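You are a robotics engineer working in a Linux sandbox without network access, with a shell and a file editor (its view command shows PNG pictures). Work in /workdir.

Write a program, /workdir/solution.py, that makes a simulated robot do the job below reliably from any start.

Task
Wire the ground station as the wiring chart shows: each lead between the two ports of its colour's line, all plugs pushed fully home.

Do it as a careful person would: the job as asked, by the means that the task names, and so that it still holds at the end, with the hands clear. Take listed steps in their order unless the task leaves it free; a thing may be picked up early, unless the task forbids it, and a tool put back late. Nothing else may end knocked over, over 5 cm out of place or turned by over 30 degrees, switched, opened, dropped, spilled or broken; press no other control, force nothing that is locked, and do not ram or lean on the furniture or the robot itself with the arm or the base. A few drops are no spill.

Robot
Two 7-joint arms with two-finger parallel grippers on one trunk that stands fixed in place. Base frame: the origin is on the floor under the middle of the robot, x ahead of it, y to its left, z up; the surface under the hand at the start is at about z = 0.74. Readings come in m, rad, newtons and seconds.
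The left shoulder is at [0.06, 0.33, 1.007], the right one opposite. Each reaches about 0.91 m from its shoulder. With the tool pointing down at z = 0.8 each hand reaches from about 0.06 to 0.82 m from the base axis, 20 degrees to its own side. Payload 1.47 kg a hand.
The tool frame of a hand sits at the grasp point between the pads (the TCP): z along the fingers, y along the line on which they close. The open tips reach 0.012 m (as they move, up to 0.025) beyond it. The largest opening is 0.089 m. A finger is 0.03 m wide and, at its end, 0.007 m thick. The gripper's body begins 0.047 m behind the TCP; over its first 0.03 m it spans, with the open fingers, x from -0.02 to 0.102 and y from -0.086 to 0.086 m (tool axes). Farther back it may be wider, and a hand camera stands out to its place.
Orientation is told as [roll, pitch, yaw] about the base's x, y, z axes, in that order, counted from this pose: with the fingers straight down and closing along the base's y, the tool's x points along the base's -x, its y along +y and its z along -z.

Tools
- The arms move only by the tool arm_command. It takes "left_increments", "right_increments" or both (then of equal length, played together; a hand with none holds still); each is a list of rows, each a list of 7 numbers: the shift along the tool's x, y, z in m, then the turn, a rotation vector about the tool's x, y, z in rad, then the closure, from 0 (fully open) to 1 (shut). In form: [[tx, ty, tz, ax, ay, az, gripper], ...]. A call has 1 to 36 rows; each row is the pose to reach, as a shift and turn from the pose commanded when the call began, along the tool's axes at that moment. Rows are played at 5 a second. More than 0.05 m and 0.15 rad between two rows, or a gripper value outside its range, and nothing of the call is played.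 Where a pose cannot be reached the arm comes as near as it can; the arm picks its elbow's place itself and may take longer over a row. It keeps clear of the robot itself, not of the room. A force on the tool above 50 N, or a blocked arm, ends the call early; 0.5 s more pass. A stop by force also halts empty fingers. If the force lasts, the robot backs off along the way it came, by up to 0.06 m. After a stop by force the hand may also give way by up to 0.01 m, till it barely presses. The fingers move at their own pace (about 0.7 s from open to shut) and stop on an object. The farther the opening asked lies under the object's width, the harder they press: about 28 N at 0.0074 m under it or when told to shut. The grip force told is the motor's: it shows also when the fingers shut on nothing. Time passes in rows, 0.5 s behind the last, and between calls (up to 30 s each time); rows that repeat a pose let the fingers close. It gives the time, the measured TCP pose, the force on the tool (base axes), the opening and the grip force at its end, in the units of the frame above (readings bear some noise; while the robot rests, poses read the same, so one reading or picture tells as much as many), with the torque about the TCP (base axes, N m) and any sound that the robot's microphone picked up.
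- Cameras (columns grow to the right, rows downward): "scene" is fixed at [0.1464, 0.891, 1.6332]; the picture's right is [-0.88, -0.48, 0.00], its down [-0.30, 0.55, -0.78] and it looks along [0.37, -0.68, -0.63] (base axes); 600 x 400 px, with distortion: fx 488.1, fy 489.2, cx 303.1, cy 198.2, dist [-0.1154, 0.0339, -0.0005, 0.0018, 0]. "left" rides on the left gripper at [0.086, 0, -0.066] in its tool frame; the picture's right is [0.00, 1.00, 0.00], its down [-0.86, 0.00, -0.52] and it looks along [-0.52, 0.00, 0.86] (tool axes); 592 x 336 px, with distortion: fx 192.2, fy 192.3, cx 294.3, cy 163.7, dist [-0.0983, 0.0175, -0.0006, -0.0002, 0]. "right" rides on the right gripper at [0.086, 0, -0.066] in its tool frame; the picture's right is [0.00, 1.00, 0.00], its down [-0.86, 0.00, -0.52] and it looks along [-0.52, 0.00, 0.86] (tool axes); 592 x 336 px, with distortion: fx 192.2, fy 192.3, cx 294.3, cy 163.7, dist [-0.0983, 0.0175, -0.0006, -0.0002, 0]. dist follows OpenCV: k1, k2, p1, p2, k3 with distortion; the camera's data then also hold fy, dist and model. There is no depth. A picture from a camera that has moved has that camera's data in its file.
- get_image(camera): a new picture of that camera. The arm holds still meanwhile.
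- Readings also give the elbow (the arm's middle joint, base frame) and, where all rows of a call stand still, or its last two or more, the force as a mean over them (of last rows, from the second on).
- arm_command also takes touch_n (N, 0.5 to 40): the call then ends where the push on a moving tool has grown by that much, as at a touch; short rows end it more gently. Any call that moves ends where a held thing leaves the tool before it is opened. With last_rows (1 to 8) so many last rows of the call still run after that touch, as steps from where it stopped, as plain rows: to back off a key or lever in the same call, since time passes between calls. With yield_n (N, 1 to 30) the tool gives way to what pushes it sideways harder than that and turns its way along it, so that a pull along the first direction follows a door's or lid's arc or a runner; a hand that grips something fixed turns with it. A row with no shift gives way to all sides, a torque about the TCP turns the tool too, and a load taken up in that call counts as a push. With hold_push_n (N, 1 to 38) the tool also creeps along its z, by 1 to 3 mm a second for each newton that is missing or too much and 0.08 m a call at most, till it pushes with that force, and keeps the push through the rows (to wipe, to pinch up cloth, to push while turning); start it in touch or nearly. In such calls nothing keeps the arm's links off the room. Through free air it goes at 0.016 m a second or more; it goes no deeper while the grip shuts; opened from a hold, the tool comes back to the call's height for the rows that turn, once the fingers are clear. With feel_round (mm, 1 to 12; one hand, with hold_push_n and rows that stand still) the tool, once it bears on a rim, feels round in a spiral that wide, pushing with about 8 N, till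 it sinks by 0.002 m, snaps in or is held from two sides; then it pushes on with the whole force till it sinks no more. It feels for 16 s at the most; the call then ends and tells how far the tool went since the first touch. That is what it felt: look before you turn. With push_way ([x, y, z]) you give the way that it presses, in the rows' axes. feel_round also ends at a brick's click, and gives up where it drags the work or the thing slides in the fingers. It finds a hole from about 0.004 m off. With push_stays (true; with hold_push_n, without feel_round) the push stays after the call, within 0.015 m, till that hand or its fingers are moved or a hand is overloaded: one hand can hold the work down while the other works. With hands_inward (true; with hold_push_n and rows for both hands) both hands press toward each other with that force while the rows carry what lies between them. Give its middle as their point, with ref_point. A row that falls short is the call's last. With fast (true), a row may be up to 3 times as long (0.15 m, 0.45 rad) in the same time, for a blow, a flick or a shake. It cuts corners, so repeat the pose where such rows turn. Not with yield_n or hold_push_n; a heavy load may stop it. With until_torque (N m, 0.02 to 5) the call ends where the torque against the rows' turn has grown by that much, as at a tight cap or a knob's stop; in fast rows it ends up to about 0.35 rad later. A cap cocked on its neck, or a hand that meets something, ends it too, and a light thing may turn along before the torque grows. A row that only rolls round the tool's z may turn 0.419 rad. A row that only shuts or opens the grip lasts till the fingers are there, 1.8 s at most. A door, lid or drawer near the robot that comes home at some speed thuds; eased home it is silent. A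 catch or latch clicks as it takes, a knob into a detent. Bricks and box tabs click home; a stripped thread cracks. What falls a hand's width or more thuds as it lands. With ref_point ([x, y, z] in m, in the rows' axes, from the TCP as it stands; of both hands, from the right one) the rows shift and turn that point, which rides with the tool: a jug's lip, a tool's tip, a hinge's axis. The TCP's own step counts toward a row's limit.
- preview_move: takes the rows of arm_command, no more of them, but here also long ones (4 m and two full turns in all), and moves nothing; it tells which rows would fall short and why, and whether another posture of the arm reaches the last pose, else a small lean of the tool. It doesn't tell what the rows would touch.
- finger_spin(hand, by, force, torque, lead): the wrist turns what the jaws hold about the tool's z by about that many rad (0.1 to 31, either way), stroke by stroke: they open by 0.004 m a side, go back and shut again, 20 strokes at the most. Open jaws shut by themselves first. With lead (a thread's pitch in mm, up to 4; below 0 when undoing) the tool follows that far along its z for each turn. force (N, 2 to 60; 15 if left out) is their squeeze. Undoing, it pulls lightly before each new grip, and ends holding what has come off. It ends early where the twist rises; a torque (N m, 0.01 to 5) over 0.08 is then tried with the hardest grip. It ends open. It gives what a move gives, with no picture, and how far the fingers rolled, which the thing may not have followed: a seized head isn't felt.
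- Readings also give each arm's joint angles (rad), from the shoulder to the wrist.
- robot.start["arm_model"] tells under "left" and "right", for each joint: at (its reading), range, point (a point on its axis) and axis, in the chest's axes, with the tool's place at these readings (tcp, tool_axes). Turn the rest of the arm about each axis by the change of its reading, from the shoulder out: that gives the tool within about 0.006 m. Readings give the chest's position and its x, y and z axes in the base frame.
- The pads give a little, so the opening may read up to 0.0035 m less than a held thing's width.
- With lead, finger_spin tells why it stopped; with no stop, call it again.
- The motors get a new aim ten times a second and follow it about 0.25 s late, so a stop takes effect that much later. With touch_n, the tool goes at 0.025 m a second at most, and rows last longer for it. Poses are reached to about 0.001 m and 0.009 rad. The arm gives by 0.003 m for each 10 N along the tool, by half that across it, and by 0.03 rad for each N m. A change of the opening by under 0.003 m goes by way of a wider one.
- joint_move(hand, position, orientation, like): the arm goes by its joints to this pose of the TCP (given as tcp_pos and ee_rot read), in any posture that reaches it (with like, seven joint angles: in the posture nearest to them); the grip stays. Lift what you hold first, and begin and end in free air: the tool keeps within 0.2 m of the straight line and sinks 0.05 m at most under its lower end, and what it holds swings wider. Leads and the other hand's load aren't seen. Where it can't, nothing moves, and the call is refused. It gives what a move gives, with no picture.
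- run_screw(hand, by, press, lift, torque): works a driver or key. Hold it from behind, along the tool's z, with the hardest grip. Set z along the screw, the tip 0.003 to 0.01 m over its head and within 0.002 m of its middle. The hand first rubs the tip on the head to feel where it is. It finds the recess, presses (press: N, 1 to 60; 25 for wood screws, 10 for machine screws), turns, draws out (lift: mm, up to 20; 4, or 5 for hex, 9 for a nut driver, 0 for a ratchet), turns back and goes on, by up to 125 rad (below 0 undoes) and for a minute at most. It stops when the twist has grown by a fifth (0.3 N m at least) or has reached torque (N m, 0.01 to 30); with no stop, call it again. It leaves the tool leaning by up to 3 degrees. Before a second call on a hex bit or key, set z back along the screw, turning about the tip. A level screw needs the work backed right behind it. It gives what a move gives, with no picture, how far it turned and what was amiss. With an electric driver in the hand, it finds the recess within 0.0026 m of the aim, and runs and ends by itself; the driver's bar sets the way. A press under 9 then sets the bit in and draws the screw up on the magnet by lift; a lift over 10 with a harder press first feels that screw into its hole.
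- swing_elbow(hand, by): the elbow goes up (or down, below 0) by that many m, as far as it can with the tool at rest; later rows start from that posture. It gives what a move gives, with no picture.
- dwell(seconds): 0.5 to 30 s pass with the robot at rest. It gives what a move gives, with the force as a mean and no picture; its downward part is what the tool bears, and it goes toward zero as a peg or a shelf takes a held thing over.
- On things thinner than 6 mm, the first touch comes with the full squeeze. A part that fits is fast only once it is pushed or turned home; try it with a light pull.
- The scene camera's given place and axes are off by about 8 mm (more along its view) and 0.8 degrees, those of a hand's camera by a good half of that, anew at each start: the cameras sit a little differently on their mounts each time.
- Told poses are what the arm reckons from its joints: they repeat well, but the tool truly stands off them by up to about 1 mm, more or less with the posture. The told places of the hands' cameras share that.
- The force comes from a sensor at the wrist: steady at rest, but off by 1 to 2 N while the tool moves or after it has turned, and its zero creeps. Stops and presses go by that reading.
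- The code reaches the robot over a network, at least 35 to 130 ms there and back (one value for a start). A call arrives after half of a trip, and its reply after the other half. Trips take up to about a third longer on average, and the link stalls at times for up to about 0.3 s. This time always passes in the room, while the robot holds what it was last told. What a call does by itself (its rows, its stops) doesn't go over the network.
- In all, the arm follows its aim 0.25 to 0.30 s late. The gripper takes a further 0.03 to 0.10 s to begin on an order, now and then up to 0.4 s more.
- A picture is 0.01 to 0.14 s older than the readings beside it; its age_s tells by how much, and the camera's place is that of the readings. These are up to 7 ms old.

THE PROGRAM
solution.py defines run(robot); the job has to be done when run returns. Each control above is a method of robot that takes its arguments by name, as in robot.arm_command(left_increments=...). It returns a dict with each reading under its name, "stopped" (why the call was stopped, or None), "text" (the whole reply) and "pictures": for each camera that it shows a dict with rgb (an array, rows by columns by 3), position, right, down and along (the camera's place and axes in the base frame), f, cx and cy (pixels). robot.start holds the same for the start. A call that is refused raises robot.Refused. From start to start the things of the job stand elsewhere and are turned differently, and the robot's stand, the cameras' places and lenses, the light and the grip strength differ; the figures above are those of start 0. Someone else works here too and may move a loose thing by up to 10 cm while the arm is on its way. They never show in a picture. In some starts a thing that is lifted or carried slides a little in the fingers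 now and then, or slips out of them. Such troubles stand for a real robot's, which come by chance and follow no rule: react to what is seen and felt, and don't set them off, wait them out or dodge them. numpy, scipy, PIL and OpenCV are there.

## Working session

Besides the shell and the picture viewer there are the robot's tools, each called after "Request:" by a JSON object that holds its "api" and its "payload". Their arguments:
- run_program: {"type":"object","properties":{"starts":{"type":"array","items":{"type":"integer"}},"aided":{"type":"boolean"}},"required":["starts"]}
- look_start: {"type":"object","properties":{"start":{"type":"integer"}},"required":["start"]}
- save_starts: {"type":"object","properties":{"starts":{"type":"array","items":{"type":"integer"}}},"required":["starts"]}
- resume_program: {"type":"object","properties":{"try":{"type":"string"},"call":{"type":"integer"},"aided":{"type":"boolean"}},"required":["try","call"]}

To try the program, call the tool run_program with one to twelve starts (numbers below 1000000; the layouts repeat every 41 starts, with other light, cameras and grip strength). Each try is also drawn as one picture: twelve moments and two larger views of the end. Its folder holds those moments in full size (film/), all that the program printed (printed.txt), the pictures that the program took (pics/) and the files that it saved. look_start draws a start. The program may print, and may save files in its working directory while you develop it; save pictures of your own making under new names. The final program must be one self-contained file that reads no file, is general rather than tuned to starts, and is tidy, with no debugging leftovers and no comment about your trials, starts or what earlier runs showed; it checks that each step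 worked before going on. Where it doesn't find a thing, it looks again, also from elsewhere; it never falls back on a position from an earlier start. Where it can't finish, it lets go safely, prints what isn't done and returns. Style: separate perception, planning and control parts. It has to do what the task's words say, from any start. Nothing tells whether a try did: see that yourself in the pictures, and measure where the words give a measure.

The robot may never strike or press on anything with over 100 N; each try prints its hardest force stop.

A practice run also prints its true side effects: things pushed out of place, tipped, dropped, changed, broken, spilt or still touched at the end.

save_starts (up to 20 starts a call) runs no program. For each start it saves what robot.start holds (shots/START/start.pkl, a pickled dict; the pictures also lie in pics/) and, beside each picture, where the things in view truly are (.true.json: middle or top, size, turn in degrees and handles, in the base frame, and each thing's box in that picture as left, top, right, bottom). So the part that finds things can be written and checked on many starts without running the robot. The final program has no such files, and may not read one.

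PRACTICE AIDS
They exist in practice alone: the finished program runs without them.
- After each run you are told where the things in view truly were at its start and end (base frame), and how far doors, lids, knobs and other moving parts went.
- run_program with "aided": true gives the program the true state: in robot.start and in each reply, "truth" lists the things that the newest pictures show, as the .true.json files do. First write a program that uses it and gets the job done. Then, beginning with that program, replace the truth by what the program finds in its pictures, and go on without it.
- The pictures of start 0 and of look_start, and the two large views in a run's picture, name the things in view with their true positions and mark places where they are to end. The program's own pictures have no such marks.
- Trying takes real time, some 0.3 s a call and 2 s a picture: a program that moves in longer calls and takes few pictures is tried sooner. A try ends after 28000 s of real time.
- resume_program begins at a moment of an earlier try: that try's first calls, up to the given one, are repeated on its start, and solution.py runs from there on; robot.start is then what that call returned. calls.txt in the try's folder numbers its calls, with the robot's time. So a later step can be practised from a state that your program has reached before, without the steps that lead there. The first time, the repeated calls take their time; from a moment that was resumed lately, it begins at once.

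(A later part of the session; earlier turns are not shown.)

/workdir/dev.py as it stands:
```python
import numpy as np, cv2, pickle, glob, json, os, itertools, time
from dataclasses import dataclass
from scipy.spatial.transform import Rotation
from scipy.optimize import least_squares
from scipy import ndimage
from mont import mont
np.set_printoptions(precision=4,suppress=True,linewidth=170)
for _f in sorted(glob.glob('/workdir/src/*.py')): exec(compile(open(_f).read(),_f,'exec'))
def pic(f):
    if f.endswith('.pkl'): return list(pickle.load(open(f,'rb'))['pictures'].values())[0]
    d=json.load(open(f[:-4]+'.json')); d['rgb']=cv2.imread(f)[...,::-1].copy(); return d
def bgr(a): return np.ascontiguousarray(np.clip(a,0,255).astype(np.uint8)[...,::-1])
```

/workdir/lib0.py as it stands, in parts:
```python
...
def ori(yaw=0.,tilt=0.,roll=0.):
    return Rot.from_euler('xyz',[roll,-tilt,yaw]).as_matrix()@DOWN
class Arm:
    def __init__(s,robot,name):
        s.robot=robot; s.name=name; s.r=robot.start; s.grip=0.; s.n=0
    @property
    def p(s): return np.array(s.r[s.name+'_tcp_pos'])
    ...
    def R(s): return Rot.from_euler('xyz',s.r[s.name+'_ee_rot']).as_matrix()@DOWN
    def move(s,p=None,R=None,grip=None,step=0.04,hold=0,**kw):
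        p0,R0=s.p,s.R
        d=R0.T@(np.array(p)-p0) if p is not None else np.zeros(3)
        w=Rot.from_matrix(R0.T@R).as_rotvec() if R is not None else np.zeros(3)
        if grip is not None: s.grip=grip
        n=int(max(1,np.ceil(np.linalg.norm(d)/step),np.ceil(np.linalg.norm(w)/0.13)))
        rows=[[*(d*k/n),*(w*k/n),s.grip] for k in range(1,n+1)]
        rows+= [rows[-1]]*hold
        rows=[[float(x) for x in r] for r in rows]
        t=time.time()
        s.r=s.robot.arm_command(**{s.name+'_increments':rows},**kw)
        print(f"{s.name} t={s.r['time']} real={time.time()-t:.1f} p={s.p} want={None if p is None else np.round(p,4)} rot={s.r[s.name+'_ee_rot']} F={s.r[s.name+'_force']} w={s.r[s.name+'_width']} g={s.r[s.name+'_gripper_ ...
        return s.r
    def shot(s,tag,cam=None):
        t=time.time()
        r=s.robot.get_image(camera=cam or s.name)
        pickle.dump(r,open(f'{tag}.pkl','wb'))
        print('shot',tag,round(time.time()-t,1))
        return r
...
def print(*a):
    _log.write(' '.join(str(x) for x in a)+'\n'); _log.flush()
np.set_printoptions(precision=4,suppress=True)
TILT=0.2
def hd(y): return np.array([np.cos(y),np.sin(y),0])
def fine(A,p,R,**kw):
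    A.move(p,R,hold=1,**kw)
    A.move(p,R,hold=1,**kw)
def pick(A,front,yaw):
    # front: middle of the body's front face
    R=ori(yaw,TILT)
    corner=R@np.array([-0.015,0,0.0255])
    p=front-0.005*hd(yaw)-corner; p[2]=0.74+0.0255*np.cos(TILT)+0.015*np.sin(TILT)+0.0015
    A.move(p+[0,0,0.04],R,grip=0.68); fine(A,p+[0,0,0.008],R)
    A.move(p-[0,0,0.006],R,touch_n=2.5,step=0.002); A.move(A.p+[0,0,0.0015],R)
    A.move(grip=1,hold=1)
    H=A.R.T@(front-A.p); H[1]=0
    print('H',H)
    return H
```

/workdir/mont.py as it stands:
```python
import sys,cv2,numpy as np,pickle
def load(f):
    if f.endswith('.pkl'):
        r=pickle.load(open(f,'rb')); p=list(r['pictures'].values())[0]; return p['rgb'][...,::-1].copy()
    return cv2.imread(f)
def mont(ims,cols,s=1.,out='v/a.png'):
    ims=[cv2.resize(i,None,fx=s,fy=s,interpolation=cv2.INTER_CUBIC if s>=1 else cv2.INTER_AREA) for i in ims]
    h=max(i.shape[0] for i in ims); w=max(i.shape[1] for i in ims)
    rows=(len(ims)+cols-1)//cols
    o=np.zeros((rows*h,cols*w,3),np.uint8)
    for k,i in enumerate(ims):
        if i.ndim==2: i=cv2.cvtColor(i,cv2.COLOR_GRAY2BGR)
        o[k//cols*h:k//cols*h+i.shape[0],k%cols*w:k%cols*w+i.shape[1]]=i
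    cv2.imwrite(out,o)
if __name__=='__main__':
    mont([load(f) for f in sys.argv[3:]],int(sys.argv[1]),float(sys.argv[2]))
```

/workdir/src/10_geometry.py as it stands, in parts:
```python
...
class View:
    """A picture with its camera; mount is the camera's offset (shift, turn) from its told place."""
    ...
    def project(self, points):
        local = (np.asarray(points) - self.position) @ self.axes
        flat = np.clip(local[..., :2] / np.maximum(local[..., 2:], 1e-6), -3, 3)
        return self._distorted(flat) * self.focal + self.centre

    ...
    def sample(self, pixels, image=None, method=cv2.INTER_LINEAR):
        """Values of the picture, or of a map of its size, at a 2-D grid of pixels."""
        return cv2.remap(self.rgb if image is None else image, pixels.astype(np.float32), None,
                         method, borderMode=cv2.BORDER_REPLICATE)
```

```bash
cd /workdir; head -17 runs/004_start4/log.txt | cut -c1-170; grep "RES\|home\|red plug" runs/004_start4/log.txt | cut -c1-330; tail -7 runs/004_start4/log.txt | cut -c1-170;python3 -c "
from mont import *
d='runs/004_start4/'
mont([load(d+f+'.pkl')[140:250,230:360] for f in ('g0','p0','p1','p2','p3','p4')]+[load(d+f+'.pkl')[190:300,220:350] for f in ('s1','s2')],4,3.5)
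"
```

```text
right t=2.4 real=2.8 p=[ 0.3493 -0.42    1.0494] want=[ 0.35 -0.42  1.05] rot=[0.003, 0.0, 0.002] F=[-0.5, 0.0, 0.1] w=0.0887 g=0.2 stop=None pics=[]
left t=4.4 real=2.6 p=[0.5001 0.1494 0.8604] want=[0.5  0.15 0.86] rot=[0.006, -0.501, 0.299] F=[-0.3, -2.8, 1.2] w=0.0887 g=0.1 stop=None pics=[]
shot settle0 1.3
[0.3969 0.1173 0.8763] [ 0.8252  0.2588 -0.502 ] 0.043
shot settle1 1.5
[0.3969 0.1176 0.8764] [ 0.8262  0.2567 -0.5014] 0.044
shot settle2 1.1
[0.3969 0.1176 0.8764] [ 0.8262  0.2568 -0.5014] 0.036
left t=8.8 real=1.5 p=[0.4511 0.0877 0.8096] want=[0.4516 0.0879 0.8095] rot=[-0.003, -0.201, 0.208] F=[0.2, -1.2, 0.8] w=0.0288 g=0.0 stop=None pics=[]
left t=9.8 real=1.5 p=[0.4516 0.0882 0.7777] want=[0.4516 0.0879 0.7775] rot=[-0.005, -0.201, 0.208] F=[0.0, -1.4, 0.6] w=0.0288 g=0.0 stop=None pics=[]
left t=10.8 real=1.1 p=[0.4519 0.0886 0.7766] want=[0.4516 0.0879 0.7775] rot=[0.003, -0.197, 0.206] F=[0.1, -1.2, 0.7] w=0.0288 g=0.2 stop=None pics=[]
left t=12.7 real=3.0 p=[0.4519 0.0877 0.7686] want=[0.4516 0.0879 0.7635] rot=[0.003, -0.197, 0.215] F=[0.1, 0.1, 0.5] w=0.0288 g=0.1 stop=stopped in row 7 (left hand): t
left t=13.5 real=1.0 p=[0.4515 0.0878 0.7697] want=[0.4519 0.0877 0.7701] rot=[-0.005, -0.201, 0.207] F=[0.0, 0.0, -0.1] w=0.0288 g=0.0 stop=None pics=[]
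left t=14.8 real=2.4 p=[0.4515 0.0878 0.7696] want=None rot=[-0.005, -0.201, 0.207] F=[0.1, 0.0, 0.0] w=0.0121 g=27.4 stop=None pics=[]
H [-0.0196  0.      0.0281]
shot g0 1.2
left t=15.9 real=2.6 p=[0.4515 0.0873 0.8102] want=[0.4515 0.0878 0.8096] rot=[-0.005, -0.201, 0.207] F=[0.1, -0.1, -0.4] w=0.0121 g=27.8 stop=None pics=[]
home x [0.5612 0.136  0.7969]
RES 0 0.006 [-10.0758  -0.3      5.6764] [-0.8, -0.2, -0.1] [0.0, 0.04, -0.01] None stopped in row 5 (left hand): the force on the tool changed 
RES 0 0.003 [-9.9758 -0.6     1.8764] [0.2, -1.1, -0.9] [-0.04, 0.03, -0.06] None stopped in row 4 (left hand): the force on the tool changed 
RES 0 0.0015 [-10.7758   0.1      0.6764] [-0.1, 0.0, -0.2] [0.01, -0.01, 0.0] None stopped in row 4 (left hand): the force on the tool changed 
RES 0 0 [-9.1758 -0.7    -0.1236] [-0.5, 0.1, 0.7] [-0.02, -0.03, -0.01] None stopped in row 5 (left hand): the force on the tool changed 
RES 0 -0.0015 [-9.6758  0.     -2.3236] [-0.6, 0.0, -0.3] [-0.03, 0.02, -0.01] None stopped in row 5 (left hand): the force on the tool changed 
RES 0 -0.003 [-9.8758 -0.9    -3.1236] [-0.9, 0.2, -0.2] [-0.01, 0.02, -0.01] None stopped in row 5 (left hand): the force on the tool changed 
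RES 0.003 0 [-9.8758  2.3    -0.3236] [-0.8, 0.1, 0.0] [0.0, 0.03, 0.02] None stopped in row 5 (left hand): the force on the tool changed 
RES 0.0015 0 [-9.9758  1.2    -0.5236] [-1.2, 0.0, 0.2] [-0.02, -0.01, 0.0] None stopped in row 5 (left hand): the force on the tool changed 
RES -0.0015 0 [-8.8758 -1.8     0.1764] [-0.5, 0.1, 0.1] [0.01, -0.03, -0.01] None stopped in row 5 (left hand): the force on the tool changed 
RES -0.003 0 [-9.4758 -3.1    -0.1236] [-1.5, 0.2, 0.5] [0.01, 0.01, 0.01] None stopped in row 5 (left hand): the force on the tool changed 
RES 0.01 [-10.2758  -0.2      0.0764] [-0.1, -0.2, -0.1] [0.03, -0.02, 0.0] chest axes: [[1.0, 0.0, 0.0], [0.0, 1.0, 0.0], [0.0, 0.0, 1.0]]
RES 0.009 [-9.2758 -0.8     0.8764] [-1.5, -1.5, 2.0] [-0.02, -0.07, -0.05] chest axes: [[1.0, 0.0, 0.0001], [0.0, 1.0, 0.0], [-0.0001, 0.0, 1.0]]
RES 0.008 [-8.9758 -0.9     0.8764] [-3.4, -2.8, 4.0] [-0.07, -0.1, -0.1] chest axes: [[1.0, 0.0, 0.0002], [0.0, 1.0, 0.0001], [-0.0002, -0.0001, 1.0]]
RES 0.007 [-7.3758 -1.1     0.9764] [-6.8, -2.8, 7.1] [-0.07, -0.11, -0.1] chest axes: [[1.0, 0.0, 0.0003], [0.0, 1.0, 0.0001], [-0.0003, -0.0001, 1.0]]
RES 0.006 [-6.1758 -0.8     0.8764] [-7.2, -4.2, 8.1] [-0.09, -0.14, -0.13] chest axes: [[1.0, 0.0, 0.0003], [0.0, 1.0, 0.0001], [-0.0003, -0.0001, 1.0]]
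RES 0.005 [-5.5758 -1.      0.8764] [-8.4, -4.1, 8.8] [-0.1, -0.14, -0.13] chest axes: [[1.0, 0.0, 0.0004], [0.0, 1.0, 0.0001], [-0.0004, -0.0001, 1.0]]
RES 0.004 [-4.6758 -1.      0.5764] [-10.6, -6.4, 10.5] [-0.13, -0.15, -0.19] chest axes: [[1.0, 0.0, 0.0004], [0.0, 1.0, 0.0002], [-0.0004, -0.0002, 1.0]]
RES 0.003 [-1.5758 -1.      0.7764] [-8.2, -6.8, 10.8] [-0.1, -0.19, -0.19] heard: snap
RES 0.002 [-1.0758 -0.8     0.8764] [-8.2, -8.0, 11.6] [-0.16, -0.2, -0.22] chest axes: [[1.0, 0.0, 0.0004], [0.0, 1.0, 0.0002], [-0.0004, -0.0002, 1.0]]
RES 0.001 [-1.0758 -0.7     0.5764] [-6.4, -9.1, 10.7] [-0.18, -0.21, -0.26] chest axes: [[1.0, 0.0, 0.0003], [0.0, 1.0, 0.0003], [-0.0003, -0.0003, 1.0]]
RES 0.0 [-0.4758 -1.      0.5764] [-9.8, -9.1, 13.3] [-0.19, -0.15, -0.24] chest axes: [[1.0, 0.0, 0.0005], [0.0, 1.0, 0.0003], [-0.0005, -0.0003, 1.0]]
RES -0.001 [-0.5758 -0.8     0.1764] [-10.7, -9.8, 13.5] [-0.18, -0.1, -0.24] chest axes: [[1.0, 0.0, 0.0005], [0.0, 1.0, 0.0003], [-0.0005, -0.0003, 1.0]]
RES -0.002 [-0.1758 -0.7    -0.3236] [-16.5, -10.2, 15.7] [-0.21, 0.01, -0.26] chest axes: [[1.0, 0.0, 0.0007], [0.0, 1.0, 0.0003], [-0.0007, -0.0003, 1.0]]
RES -0.003 [ 0.1242 -0.9    -1.4236] [-20.7, -10.5, 15.4] [-0.23, 0.16, -0.23] chest axes: [[1.0, 0.0, 0.0008], [0.0, 1.0, 0.0003], [-0.0008, -0.0003, 1.0]]
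RES -0.004 [ 0.2242 -0.8    -2.6236] [-24.7, -11.4, 13.9] [-0.21, 0.29, -0.31] chest axes: [[1.0, 0.0, 0.0008], [0.0, 1.0, 0.0003], [-0.0008, -0.0003, 1.0]]
[{'name': 'red plug', 'centre': [0.574, 0.137, 0.774], 'size': [0.012, 0.012, 0.04], 'yaw': -94.0, 'tilt': 90, 'foot_top_z': [0.768, 0.781]}, {'name': 'red plug', 'centre': [0.487, 0.031, 0.746], 'size': [0.012, 0.012, 0.04], 'yaw': -120.0, 'tilt': 90, 'foot_top_z': [0.74, 0.752]}]
shot p3 1.5
shot s1 0.9
left t=81.7 real=3.4 p=[0.5614 0.1352 0.7944] want=None rot=[-0.003, -0.191, 0.0] F=[-0.1, -0.1, 0.0] w=0.0248 g=0.1 stop=None pics=[]
left t=82.6 real=1.9 p=[0.5622 0.1475 0.8298] want=[0.5514 0.1352 0.8344] rot=[0.01, -0.211, 0.03] F=[-0.2, 0.1, -0.1] w=0.0248 g=0.1 stop=None pics=[]
shot p4 0.9
[{'name': 'red plug', 'centre': [0.574, 0.137, 0.774], 'size': [0.012, 0.012, 0.04], 'yaw': -94.0, 'tilt': 90, 'foot_top_z': [0.768, 0.781]}, {'name': 'red plug', 'centre
shot s2 0.9
```

View /workdir/v/a.png

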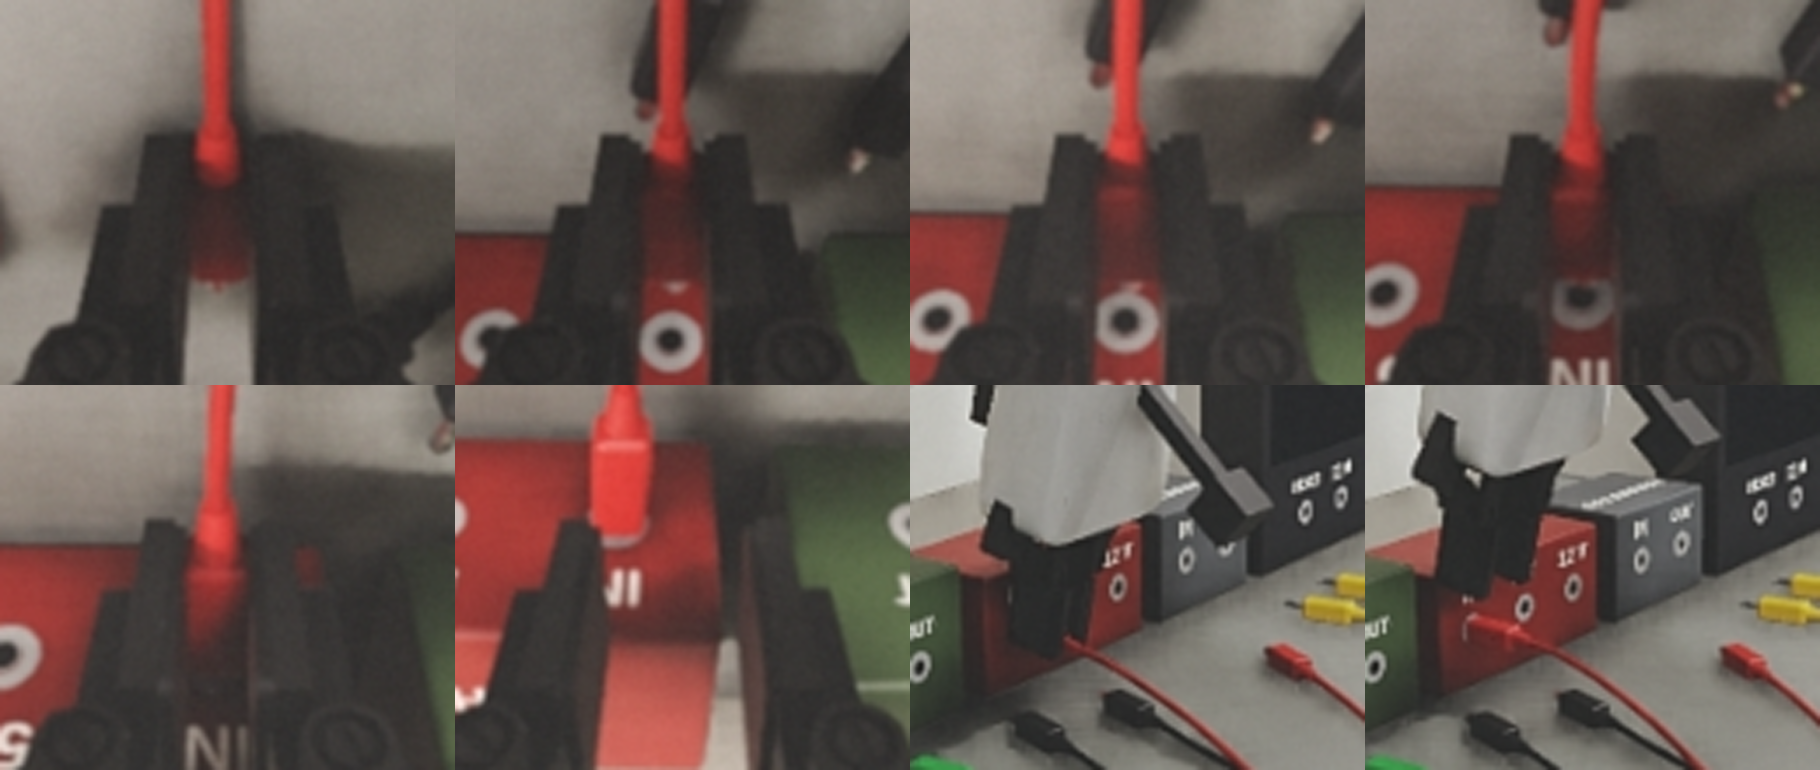

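```bash
cd /workdir; python3 - <<'EOF'
s=open('lib0.py').read()
s=s.replace("s.grip=0.; s.n=0","s.grip=0.; s.n=0; s.cp=s.p; s.cR=s.R")
s=s.replace("p0,R0=s.p,s.R","p0,R0=s.cp,s.cR")
s=s.replace("""        print(f"{s.name} t=""","""        s.cp=p0+R0@d; s.cR=R0@Rot.from_rotvec(w).as_matrix()
        if 'hold_push_n' in kw or 'yield_n' in kw: s.cp=s.p
        elif s.r['stopped']:
            u=(s.cp-p0)/np.linalg.norm(s.cp-p0); s.cp=p0+u*(u@(s.p-p0))
        print(f"{s.name} t=""")
s=s.replace("p={s.p} want={None if p is None else np.round(p,4)}","p={s.p} err={np.round((s.p-s.cp)*1000,1)}")
s=s.replace(" pics={list(s.r['pictures'])}","")
s=s.replace("""    A.move(p,R,hold=1,**kw)
    A.move(p,R,hold=1,**kw)""","""    A.move(p,R,hold=1,**kw)""")
open('lib0.py','w').write(s)
EOF
cat lib0.py > solution.py; cat >> solution.py <<'EOF'
def run(robot):
    L=Arm(robot,'left'); R=Arm(robot,'right')
    R.move([0.35,-0.42,1.05],ori(0,0)); L.r=R.r
    r=robot.preview_move(left_increments=[[0,0,0.1,0,0,0,0],[-0.6,0,0.1,0,0,0,0]]); print(r)
    r=robot.preview_move(left_increments=[[0,0,0.1,0,0,0,0]]); print(r)
    r=robot.preview_move(left_increments=[[0,0,0.1,0,0,2.5,0]]); print(r)
    for c,yaw,pin,port in (([0.466,0.091,0.746],12,0.010,[0.586,0.136,0.7733]),([0.517,-0.058,0.746],7,0.014,[0.586,-0.0205,0.7735])):
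        yaw=np.radians(yaw)
        H=pick(L,np.array(c)+(0.015-pin/2)*hd(yaw),yaw)
        L.move(L.p+[0,0,0.05])
        port=np.array(port); Q=ori(0,TILT)
        def at(gap,dy=0,dz=0): return port+[-gap,dy,dz]-Q@H
        for dy,dz in ((0,0),(0,0.002),(0.002,-0.002),(-0.0035,0.)):
            print('--',dy,dz)
            fine(L,at(0.025,dy,dz),Q); L.cp=L.p
            fine(L,at(pin+0.002,dy,dz),Q); L.shot(f'h{pin}_{dy}_{dz}')
            r=L.move(hold=1,hold_push_n=16,feel_round=5,push_way=[float(x) for x in Q.T@[1,0,0]])
            print('RES',dy,dz,(L.p-at(0))*1000,r['left_force'],r['left_ft_torque'],{k:v for k,v in r.items() if not k.startswith(('left','right','chest','text','truth'))}, r['text'].split('chest axes')[-1][50:])
            for g in (0.001,0.002,0.003,0.004,0.006):
                L.move(L.cp-[0.001,0,0],Q)
            L.move(L.cp-[0.018,0,0],Q)
        L.move([0.45,port[1],0.772],Q); L.move(grip=0.7); L.move(L.cp+[0,0,0.05])
EOF

```

```text
(no output)
```

Request:
{"api": "run_program", "payload": {"starts": [4], "aided": true}}

```text
start 4: the program ran to its end; ended at 195 s after 102 calls; force stops 0; side effects: none; picture: runs/005_start4/film.png
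truly, at the start (base frame, m): red lead middle [0.353, 0.039, 0.743]; red plug middle [0.466, 0.091, 0.746], turned -78.0 degrees; red plug middle [0.477, 0.04, 0.746], turned -78.0 degrees; blue lead middle [0.307, -0.191, 0.743]; blue plug middle [0.425, -0.15, 0.746], turned -83.0 degrees; blue plug middle [0.431, -0.202, 0.746], turned -83.0 degrees; black lead middle [0.411, 0.201, 0.743]; black plug middle [0.534, 0.186, 0.746], turned -109.0 degrees; black plug middle [0.517, 0.137, 0.746], turned -109.0 degrees; yellow lead middle [0.398, -0.099, 0.743]; yellow plug middle [0.517, -0.058, 0.746], turned -83.0 degrees; yellow plug middle [0.524, -0.11, 0.746], turned -83.0 degrees; green lead middle [0.413, 0.265, 0.743]; green plug middle [0.532, 0.307, 0.746], turned -82.0 degrees; green plug middle [0.539, 0.255, 0.746], turned -86.0 degrees; signal booster middle [0.38, 0.504, 0.769], turned -90.0 degrees
truly, at the end (base frame, m): red lead middle [0.356, 0.097, 0.743]; red plug middle [0.468, 0.142, 0.746], turned -89.0 degrees; red plug middle [0.481, 0.035, 0.746], turned -110.0 degrees; blue lead middle [0.307, -0.191, 0.743]; blue plug middle [0.425, -0.15, 0.746], turned -83.0 degrees; blue plug middle [0.431, -0.202, 0.746], turned -83.0 degrees; black lead middle [0.411, 0.201, 0.743]; black plug middle [0.534, 0.186, 0.746], turned -109.0 degrees; black plug middle [0.517, 0.137, 0.746], turned -109.0 degrees; yellow lead middle [0.398, -0.099, 0.743]; yellow plug middle [0.517, -0.058, 0.746], turned -83.0 degrees; yellow plug middle [0.524, -0.11, 0.746], turned -83.0 degrees; green lead middle [0.413, 0.265, 0.743]; green plug middle [0.532, 0.307, 0.746], turned -82.0 degrees; green plug middle [0.539, 0.255, 0.746], turned -86.0 degrees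; wiring chart middle [0.829, 0.11, 0.903], turned -90.0 degrees
```

```bash
cd /workdir; sed -n 2,4p runs/005_start4/log.txt | cut -c1-900;  sed -n 5,24p runs/005_start4/log.txt | grep -v RES| cut -c1-150; grep "RES" runs/005_start4/log.txt | cut -c1-600; grep -A6 RES runs/005_start4/log.txt | tail -6 | cut -c1-150
```

```text
{'stopped': None, 'text': 'left hand would fall short: row 2 (row 2: joint 7 at its end (1 is at the shoulder); short by 0.239 m and 0.0 rad; no clear posture reaches the last pose from here)', 'left hand would fall short': 'row 2 (row 2: joint 7 at its end (1 is at the shoulder); short by 0.239 m and 0.0 rad; no clear posture reaches the last pose from here)', 'truth': [{'name': 'red lead', 'centre': [0.353, 0.039, 0.743], 'corners': [[0.277, 0.043, 0.742], [0.286, 0.004, 0.742], [0.45, 0.034, 0.746], [0.439, 0.085, 0.746]], 'top_z': 0.746}, {'name': 'red plug', 'centre': [0.466, 0.091, 0.746], 'size': [0.012, 0.012, 0.04], 'yaw': -78.0, 'tilt': 90, 'foot_top_z': [0.74, 0.752]}, {'name': 'red plug', 'centre': [0.477, 0.04, 0.746], 'size': [0.012, 0.012, 0.04], 'yaw': -78.0, 'tilt': 90, 'foot_top_z': [0.74, 0.752]}, {'name': 'blue lead', 'centre': [0.307, -0.191, 0.743], 'corners': [[0.2
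{'stopped': None, 'text': 'every row is in reach', 'every row is in reach': '', 'truth': [{'name': 'red lead', 'centre': [0.353, 0.039, 0.743], 'corners': [[0.277, 0.043, 0.742], [0.286, 0.004, 0.742], [0.45, 0.034, 0.746], [0.439, 0.085, 0.746]], 'top_z': 0.746}, {'name': 'red plug', 'centre': [0.466, 0.091, 0.746], 'size': [0.012, 0.012, 0.04], 'yaw': -78.0, 'tilt': 90, 'foot_top_z': [0.74, 0.752]}, {'name': 'red plug', 'centre': [0.477, 0.04, 0.746], 'size': [0.012, 0.012, 0.04], 'yaw': -78.0, 'tilt': 90, 'foot_top_z': [0.74, 0.752]}, {'name': 'blue lead', 'centre': [0.307, -0.191, 0.743], 'corners': [[0.232, -0.179, 0.742], [0.237, -0.22, 0.742], [0.403, -0.205, 0.746], [0.397, -0.154, 0.746]], 'top_z': 0.746}, {'name': 'blue plug', 'centre': [0.425, -0.15, 0.746], 'size': [0.012, 0.012, 0.04], 'yaw': -83.0, 'tilt': 90, 'foot_top_z': [0.74, 0.752]}, {'name': 'blue plug', 'centre': [0
{'stopped': None, 'text': 'left hand would fall short: row 1 (row 1: joint 2, 7 at its end (1 is at the shoulder); short by 0.04 m and 0.995 rad; another posture of the arm reaches the last pose)', 'left hand would fall short': 'row 1 (row 1: joint 2, 7 at its end (1 is at the shoulder); short by 0.04 m and 0.995 rad; another posture of the arm reaches the last pose)', 'truth': [{'name': 'red lead', 'centre': [0.353, 0.039, 0.743], 'corners': [[0.277, 0.043, 0.742], [0.286, 0.004, 0.742], [0.45, 0.034, 0.746], [0.439, 0.085, 0.746]], 'top_z': 0.746}, {'name': 'red plug', 'centre': [0.466, 0.091, 0.746], 'size': [0.012, 0.012, 0.04], 'yaw': -78.0, 'tilt': 90, 'foot_top_z': [0.74, 0.752]}, {'name': 'red plug', 'centre': [0.477, 0.04, 0.746], 'size': [0.012, 0.012, 0.04], 'yaw': -78.0, 'tilt': 90, 'foot_top_z': [0.74, 0.752]}, {'name': 'blue lead', 'centre': [0.307, -0.191, 0.743], 'corners
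left t=4.8 real=2.3 p=[0.4515 0.088  0.8094] err=[-0.1  0.1 -0.1] rot=[0.0, -0.197, 0.21] F=[0.0, -1.3, 0.6] w=0.0288 g=0.1 stop=None
left t=5.8 real=1.0 p=[0.4517 0.0888 0.7765] err=[ 0.1  0.9 -1. ] rot=[0.0, -0.197, 0.21] F=[0.2, -1.4, 0.7] w=0.0288 g=0.0 stop=None
left t=7.7 real=2.5 p=[0.4523 0.0878 0.7684] err=[ 0.7 -0.1  0. ] rot=[-0.001, -0.197, 0.21] F=[0.1, 0.2, 0.2] w=0.0288 g=0.1 stop=stopped in row 7 (l
left t=8.5 real=0.8 p=[0.4522 0.0878 0.7694] err=[-0.1  0.  -0.5] rot=[-0.001, -0.197, 0.21] F=[0.0, 0.1, -0.1] w=0.0288 g=0.0 stop=None
left t=9.9 real=2.3 p=[0.4522 0.0879 0.7695] err=[-0.1  0.1 -0.4] rot=[-0.001, -0.197, 0.21] F=[-0.1, 0.2, 0.1] w=0.0121 g=27.9 stop=None
H [-0.0191  0.      0.0278]
left t=10.9 real=2.3 p=[0.4527 0.0881 0.8199] err=[0.5 0.2 0.4] rot=[-0.001, -0.197, 0.21] F=[-0.1, 0.1, -0.2] w=0.0121 g=27.5 stop=None
-- 0 0
left t=12.2 real=4.4 p=[0.5371 0.1365 0.797 ] err=[0.3 0.5 0.3] rot=[-0.004, -0.203, 0.0] F=[-0.6, 0.8, -0.7] w=0.0121 g=27.5 stop=None
left t=13.2 real=2.4 p=[0.5494 0.1358 0.7961] err=[-0.4 -0.2 -0.6] rot=[-0.002, -0.201, 0.0] F=[-0.8, 0.8, -0.7] w=0.0121 g=28.3 stop=None
shot h0.01_0_0 1.4
left t=17.1 real=10.7 p=[0.5618 0.1347 0.7985] err=[0. 0. 0.] rot=[0.004, -0.161, -0.004] F=[-0.7, 0.8, -1.1] w=0.0121 g=28.1 stop=stopped in row 2 (l
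heard: snap
stopped in row 2 (left hand): it sank and bears again, or is held from two sides; the commanded pose is now the measured one
left t=17.9 real=1.9 p=[0.5618 0.1347 0.7985] err=[1. 0. 0.] rot=[0.004, -0.161, -0.004] F=[-1.0, 1.1, -0.5] w=0.0121 g=28.3 stop=None
left t=18.6 real=1.1 p=[0.5617 0.1348 0.7984] err=[ 1.9  0.1 -0.1] rot=[0.003, -0.162, -0.003] F=[2.2, 0.3, -2.3] w=0.0121 g=28.0 stop=None
left t=19.4 real=1.1 p=[0.5617 0.1348 0.7984] err=[ 2.9  0.1 -0.1] rot=[0.003, -0.164, -0.001] F=[3.9, 0.6, -3.1] w=0.0121 g=28.0 stop=None
left t=20.2 real=1.5 p=[0.5616 0.1348 0.7983] err=[ 3.8  0.1 -0.2] rot=[0.002, -0.166, -0.002] F=[6.7, 0.0, -4.6] w=0.0121 g=28.1 stop=None
left t=20.9 real=1.6 p=[0.5606 0.1348 0.7981] err=[ 3.8  0.1 -0.4] rot=[0.002, -0.167, -0.003] F=[7.5, -0.5, -4.9] w=0.0121 g=28.0 stop=None
RES 0 0 [ 0.0134 -1.3     1.7727] [-0.7, 0.8, -1.1] [-0.13, -0.11, 0.0] {'stopped': 'stopped in row 2 (left hand): it sank and bears again, or is held from two sides; the commanded pose is now the measured one', 'time': 17.1, 'the left tool went since the first touch': [0.0068, -0.0001, 0.0013], 'heard': 'snap', 'stopped in row 2 (left hand)': 'it sank and bears again, or is held from two sides; the commanded pose is now the measured one', 'pictures': {}} 0]]
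RES 0 0.002 [ 0.7134 -1.      2.6727] [-1.6, 0.9, -0.2] [-0.15, -0.1, 0.0] {'stopped': 'stopped in row 2 (left hand): it sank and bears again, or is held from two sides; the commanded pose is now the measured one', 'time': 27.0, 'the left tool went since the first touch': [0.007, 0.0001, 0.0007], 'heard': 'snap', 'stopped in row 2 (left hand)': 'it sank and bears again, or is held from two sides; the commanded pose is now the measured one', 'pictures': {}} 0]]
RES 0.002 -0.002 [ 2.0134 -1.3     4.1727] [-1.4, 0.8, -1.8] [-0.19, -0.1, 0.03] {'stopped': 'stopped in row 2 (left hand): it sank and bears again, or is held from two sides; the commanded pose is now the measured one', 'time': 48.7, 'the left tool went since the first touch': [0.0099, -0.003, 0.009], 'heard': 'snap', 'stopped in row 2 (left hand)': 'it sank and bears again, or is held from two sides; the commanded pose is now the measured one', 'pictures': {}} 0]]
RES -0.0035 0.0 [-6.4866 -6.7    -9.3273] [-6.5, -0.6, 0.3] [-0.24, 0.08, -0.05] {'stopped': None, 'time': 73.1, 'the left tool went since the first touch': [-0.0001, -0.0031, -0.0045], 'pictures': {}} 0.0, 1.0]]
RES 0 0 [12.8671 -6.1    -4.7077] [-8.4, -0.4, 2.9] [-0.09, 0.1, -0.02] {'stopped': None, 'time': 109.8, 'the left tool went since the first touch': [-0.0001, -0.0053, 0.0007], 'pictures': {}} 0.0, 1.0]]
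RES 0 0.002 [12.7671 -6.8    -4.4077] [-7.4, -1.9, 3.5] [-0.11, 0.07, -0.02] {'stopped': None, 'time': 135.4, 'the left tool went since the first touch': [0.0, -0.0055, -0.0018], 'pictures': {}} 0.0, 1.0]]
RES 0.002 -0.002 [12.6671 -1.8    -7.7077] [-8.0, 0.0, 3.5] [-0.06, 0.11, 0.03] {'stopped': None, 'time': 161.0, 'the left tool went since the first touch': [0.0001, -0.0031, -0.0013], 'pictures': {}} 0.0, 1.0]]
RES -0.0035 0.0 [ 12.7671  -7.9    -10.0077] [-7.0, 0.3, 1.2] [-0.13, 0.09, 0.02] {'stopped': None, 'time': 186.8, 'the left tool went since the first touch': [-0.0001, -0.0025, -0.0047], 'pictures': {}} 0.0, 1.0]]
left t=187.6 real=1.6 p=[ 0.5686 -0.0284  0.7939] err=[ 0.9  0.  -0.1] rot=[0.005, -0.063, -0.017] F=[-4.5, -0.8, 0.1] w=0.0 g=22.4 stop=None
left t=188.3 real=1.1 p=[ 0.5686 -0.0284  0.7939] err=[ 1.9  0.  -0.1] rot=[0.005, -0.063, -0.017] F=[-4.4, -0.9, 0.1] w=0.0 g=22.1 stop=None
left t=189.1 real=1.0 p=[ 0.5686 -0.0273  0.7944] err=[2.9 1.1 0.4] rot=[0.005, -0.066, -0.018] F=[-2.7, -0.6, -0.2] w=0.0 g=22.1 stop=None
left t=189.9 real=1.0 p=[ 0.5686 -0.0266  0.795 ] err=[3.9 1.8 1. ] rot=[0.007, -0.068, -0.014] F=[-1.2, 0.5, -0.6] w=0.0 g=22.2 stop=None
left t=190.8 real=1.1 p=[ 0.5673 -0.0268  0.795 ] err=[3.6 1.6 1. ] rot=[0.007, -0.068, -0.016] F=[-0.4, 0.6, -0.1] w=0.0 g=22.5 stop=None
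left t=191.6 real=0.9 p=[ 0.5499 -0.0264  0.7985] err=[4.2 2.  4.5] rot=[0.007, -0.071, -0.016] F=[-0.1, 0.5, 0.1] w=0.0 g=21.9 stop=None
```

```bash
cd /workdir; grep -B9 "^H" runs/005_start4/log.txt | tail -10 | cut -c1-200; python3 - <<'EOF'
from dev import *
out=[]
for s,h in ((2,'left'),(3,'right')):
    st=pickle.load(open(f'shots/{s}/start.pkl','rb')); v=View(st['pictures']['scene']); p=np.array(st[h+'_tcp_pos'])
    x,z=np.meshgrid(np.arange(-0.14,0.10,0.0005),np.arange(0.24,-0.04,-0.0005))
    im=bgr(v.sample(v.project(p+np.stack([x,0*x,z],-1)),method=cv2.INTER_CUBIC))
    for k in range(0,600,40): im[k:k+1,::4]=(0,255,255); im[::4,k:k+1]=(0,255,255)
    cv2.circle(im,(280,480),3,(0,0,255),-1); out.append(im)
m,P=pickle.load(open('cal_4_right.pkl','rb')); v=View(pic('runs/003_start4/right0.pkl'),m)
y,z=np.meshgrid(np.arange(-0.05,-0.29,-0.0005),np.arange(0.98,0.70,-0.0005))
im=bgr(v.sample(v.project(np.stack([y*0+0.585,y,z],-1)),method=cv2.INTER_CUBIC)*1.5)
for k in range(0,600,40): im[k:k+1,::4]=(0,255,255); im[::4,k:k+1]=(0,255,255)
mont(out+[im],3)
EOF
```

```text
left t=77.7 real=1.5 p=[0.5362 0.1319 0.7915] err=[3.9 2.6 4.1] rot=[0.004, -0.07, -0.012] F=[0.1, 1.1, -1.0] w=0.0121 g=27.5 stop=None
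left t=78.9 real=3.4 p=[0.452  0.1397 0.787 ] err=[ 2.   3.7 15. ] rot=[0.004, -0.07, -0.012] F=[-0.3, 1.3, -1.1] w=0.0121 g=27.2 stop=None
left t=79.8 real=3.2 p=[0.4525 0.139  0.7875] err=[ 2.5  3.  15.5] rot=[0.004, -0.068, -0.012] F=[-0.2, 1.3, -0.8] w=0.0268 g=0.1 stop=None
left t=80.8 real=1.0 p=[0.459  0.1396 0.8365] err=[ 9.   3.6 14.5] rot=[0.003, -0.07, -0.011] F=[-0.2, 1.2, -0.9] w=0.0268 g=0.2 stop=None
left t=82.6 real=1.8 p=[ 0.5054 -0.0582  0.8169] err=[5.  1.8 7.4] rot=[0.024, -0.07, 0.105] F=[0.5, 1.1, -0.7] w=0.0281 g=0.2 stop=None
left t=83.6 real=1.1 p=[ 0.5005 -0.0572  0.7849] err=[0.1 2.8 7.4] rot=[0.023, -0.07, 0.105] F=[0.1, 0.7, -0.6] w=0.0281 g=0.0 stop=None
left t=85.7 real=1.6 p=[ 0.4992 -0.0568  0.7711] err=[-1.2  3.2  7.6] rot=[0.023, -0.07, 0.105] F=[0.2, 0.1, 0.1] w=0.0281 g=0.0 stop=None
left t=86.5 real=1.2 p=[ 0.4984 -0.0539  0.7799] err=[-0.8  2.9  7.3] rot=[0.023, -0.07, 0.103] F=[0.0, 0.2, 0.1] w=0.0281 g=0.1 stop=None
left t=87.7 real=1.1 p=[ 0.4986 -0.0538  0.7803] err=[-0.6  3.   7.7] rot=[0.024, -0.07, 0.103] F=[0.0, 0.1, 0.0] w=0.0 g=22.1 stop=None
H [-0.0234  0.      0.0359]
```

View /workdir/v/a.png

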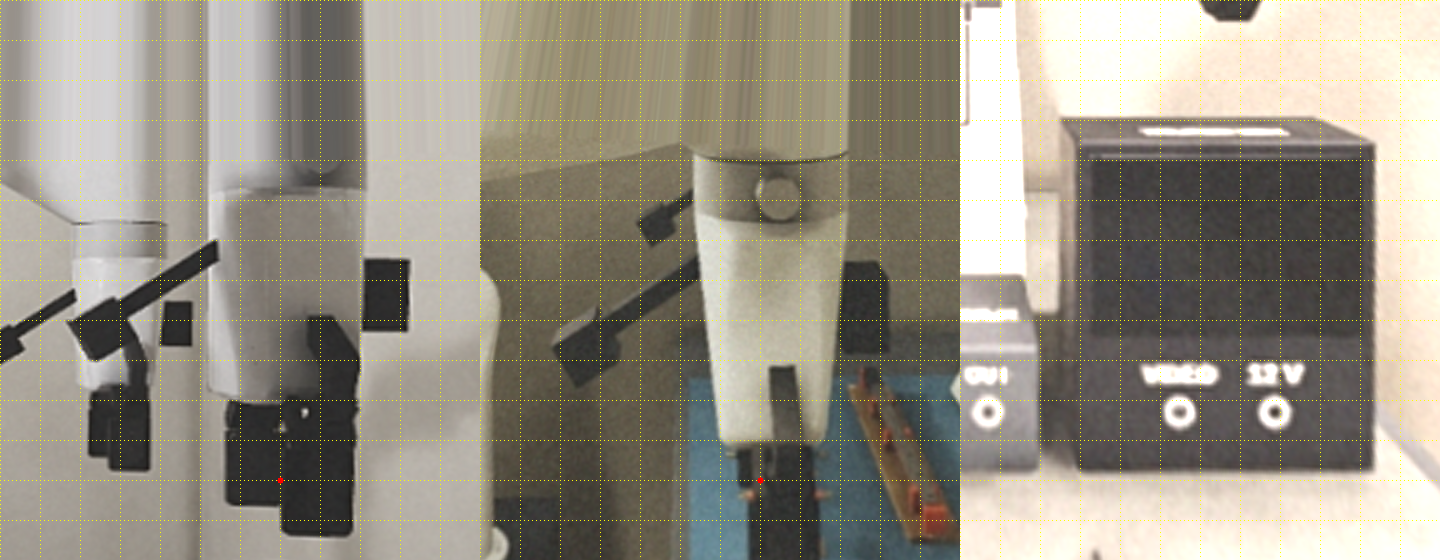

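```bash
cd /workdir; sed -i "s/'yield_n' in kw: s.cp=s.p/'yield_n' in kw: s.cp=s.p; s.cR=s.R/; s/^TILT=0.2/TILT=0.42/; s/front-0.005\*hd/front-0.003*hd/; s/A.move(A.p+\[0,0,0.0015\],R)/A.move(A.cp+[0,0,0.001],R)/" lib0.py
cat lib0.py > solution.py; cat >> solution.py <<'EOF'
def run(robot):
    L=Arm(robot,'left'); R=Arm(robot,'right')
    if abs(L.p[0]-0.3884)<0.0003:
        L.move([0.35,0.42,1.05],ori(0,0)); R.r=L.r; A=R
        c,yaw,pin,port=[0.517,-0.058,0.746],7,0.014,[0.5852,-0.1596,0.7738]
    else:
        L.move([0.35,0.42,1.05],ori(0,0)); R.r=L.r; A=R
        c,yaw,pin,port=[0.566,-0.14,0.746],-11,0.010,[0.6345,-0.1586,0.773]
    yaw=np.radians(yaw)
    H=pick(A,np.array(c)+(0.015-pin/2)*hd(yaw),yaw); A.shot('g0')
    A.move(A.cp+[0,0,0.05])
    port=np.array(port); Q=ori(0,TILT)
    def at(gap,dy=0,dz=0): return port+[-gap,dy,dz]-Q@H
    fine(A,at(0.05),Q); A.shot('p0')
    for dy,dz in ((0,0),(0,0.001),(0,-0.001),(0.001,0),(-0.001,0),(0,0.002),(0,-0.002),(0.002,0),(-0.002,0),(0,0.003),(0,-0.003),(0.003,0),(-0.003,0),(0,0)):
        fine(A,at(0.022,dy,dz),Q)
        fine(A,at(pin+0.002,dy,dz),Q); e=(A.p-at(0))*1000; f0=np.array(A.r['right_force'])
        r=A.move(at(pin-0.003,dy,dz),Q,step=0.002,hold=2)
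        print('RES',dy,dz,e.round(1),((A.p-at(0))*1000).round(1),np.array(r['right_mean force'])-f0,r['right_ft_torque'],r.get('heard'),[(t['centre'],t['tilt']) for t in r['truth'] if 'plug' in t['name'] and t['centre'][2]>0.76])
    A.shot('p1')
    for g in np.arange(pin-0.004,-0.0055,-0.001):
        r=A.move(at(g),Q,hold=2); print('RES',round(g,4),((A.p-at(0))*1000).round(1),np.array(r['right_mean force'])-f0,r['right_ft_torque'],r.get('heard'),[(t['centre'],t['tilt']) for t in r['truth'] if 'plug' in t['name'] and t['centre'][2]>0.76])
    A.shot('p3'); A.shot('s1','scene')
    A.move(at(0),Q); A.move(grip=0.72,hold=1); A.move(A.cp+[-0.02,0,0.04]); r=A.shot('p4')
EOF

```

```text
(no output)
```

Request:
{"api": "run_program", "payload": {"starts": [4,17], "aided": true}}

```text
start 4: the program ran to its end; ended at 83 s after 75 calls; force stops 0; side effects: none; picture: runs/006_start4/film.png
truly, at the start (base frame, m): red lead middle [0.353, 0.039, 0.743]; red plug middle [0.466, 0.091, 0.746], turned -78.0 degrees; red plug middle [0.477, 0.04, 0.746], turned -78.0 degrees; blue lead middle [0.307, -0.191, 0.743]; blue plug middle [0.425, -0.15, 0.746], turned -83.0 degrees; blue plug middle [0.431, -0.202, 0.746], turned -83.0 degrees; black lead middle [0.411, 0.201, 0.743]; black plug middle [0.534, 0.186, 0.746], turned -109.0 degrees; black plug middle [0.517, 0.137, 0.746], turned -109.0 degrees; yellow lead middle [0.398, -0.099, 0.743]; yellow plug middle [0.517, -0.058, 0.746], turned -83.0 degrees; yellow plug middle [0.524, -0.11, 0.746], turned -83.0 degrees; green lead middle [0.413, 0.265, 0.743]; green plug middle [0.532, 0.307, 0.746], turned -82.0 degrees; green plug middle [0.539, 0.255, 0.746], turned -86.0 degrees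; signal booster middle [0.38, 0.504, 0.769], turned -90.0 degrees
truly, at the end (base frame, m): red lead middle [0.353, 0.039, 0.743]; red plug middle [0.466, 0.091, 0.746], turned -78.0 degrees; red plug middle [0.477, 0.04, 0.746], turned -78.0 degrees; blue lead middle [0.307, -0.191, 0.743]; blue plug middle [0.425, -0.15, 0.746], turned -83.0 degrees; blue plug middle [0.431, -0.202, 0.746], turned -83.0 degrees; black lead middle [0.411, 0.201, 0.743]; black plug middle [0.534, 0.186, 0.746], turned -109.0 degrees; black plug middle [0.517, 0.137, 0.746], turned -109.0 degrees; yellow lead middle [0.439, -0.125, 0.75]; yellow plug middle [0.577, -0.16, 0.774], turned -90.0 degrees; yellow plug middle [0.526, -0.11, 0.746], turned -70.0 degrees; green lead middle [0.413, 0.265, 0.743]; green plug middle [0.532, 0.307, 0.746], turned -82.0 degrees; green plug middle [0.539, 0.255, 0.746], turned -86.0 degrees; signal booster middle [0.38, 0.504, 0.769], turned -90.0 degrees

start 17: the program ran to its end; ended at 81 s after 71 calls; force stops 0; side effects: none; picture: runs/006_start17/film.png
truly, at the start (base frame, m): red lead middle [0.455, 0.173, 0.743]; red plug middle [0.577, 0.146, 0.746], turned -115.0 degrees; red plug middle [0.555, 0.098, 0.746], turned -115.0 degrees; blue lead middle [0.442, -0.143, 0.743]; blue plug middle [0.566, -0.14, 0.746], turned -101.0 degrees; blue plug middle [0.557, -0.191, 0.746], turned -101.0 degrees; black lead middle [0.412, 0.273, 0.744]; black plug middle [0.533, 0.257, 0.746], turned -109.0 degrees; black plug middle [0.519, 0.207, 0.746], turned -109.0 degrees; yellow lead middle [0.433, -0.006, 0.743]; yellow plug middle [0.559, -0.01, 0.746], turned -104.0 degrees; yellow plug middle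 [0.547, -0.06, 0.746], turned -104.0 degrees; green lead middle [0.397, 0.345, 0.744]; green plug middle [0.524, 0.373, 0.746], turned -83.0 degrees; green plug middle [0.516, 0.325, 0.746], turned -89.0 degrees; signal booster middle [0.43, 0.554, 0.769], turned -90.0 degrees
truly, at the end (base frame, m): red lead middle [0.455, 0.173, 0.743]; red plug middle [0.577, 0.146, 0.746], turned -115.0 degrees; red plug middle [0.555, 0.098, 0.746], turned -115.0 degrees; blue lead middle [0.482, -0.142, 0.75]; blue plug middle [0.625, -0.158, 0.774], turned -90.0 degrees; blue plug middle [0.559, -0.192, 0.746], turned -92.0 degrees; black lead middle [0.412, 0.273, 0.744]; black plug middle [0.533, 0.257, 0.746], turned -109.0 degrees; black plug middle [0.519, 0.207, 0.746], turned -109.0 degrees; yellow lead middle [0.433, -0.006, 0.743]; yellow plug middle [0.559, -0.01, 0.746], turned -104.0 degrees; yellow plug middle [0.547, -0.06, 0.746], turned -104.0 degrees; green lead middle [0.397, 0.345, 0.744]; green plug middle [0.524, 0.373, 0.746], turned -83.0 degrees; green plug middle [0.516, 0.325, 0.746], turned -89.0 degrees; signal booster middle [0.43, 0.554, 0.769], turned -90.0 degrees
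```

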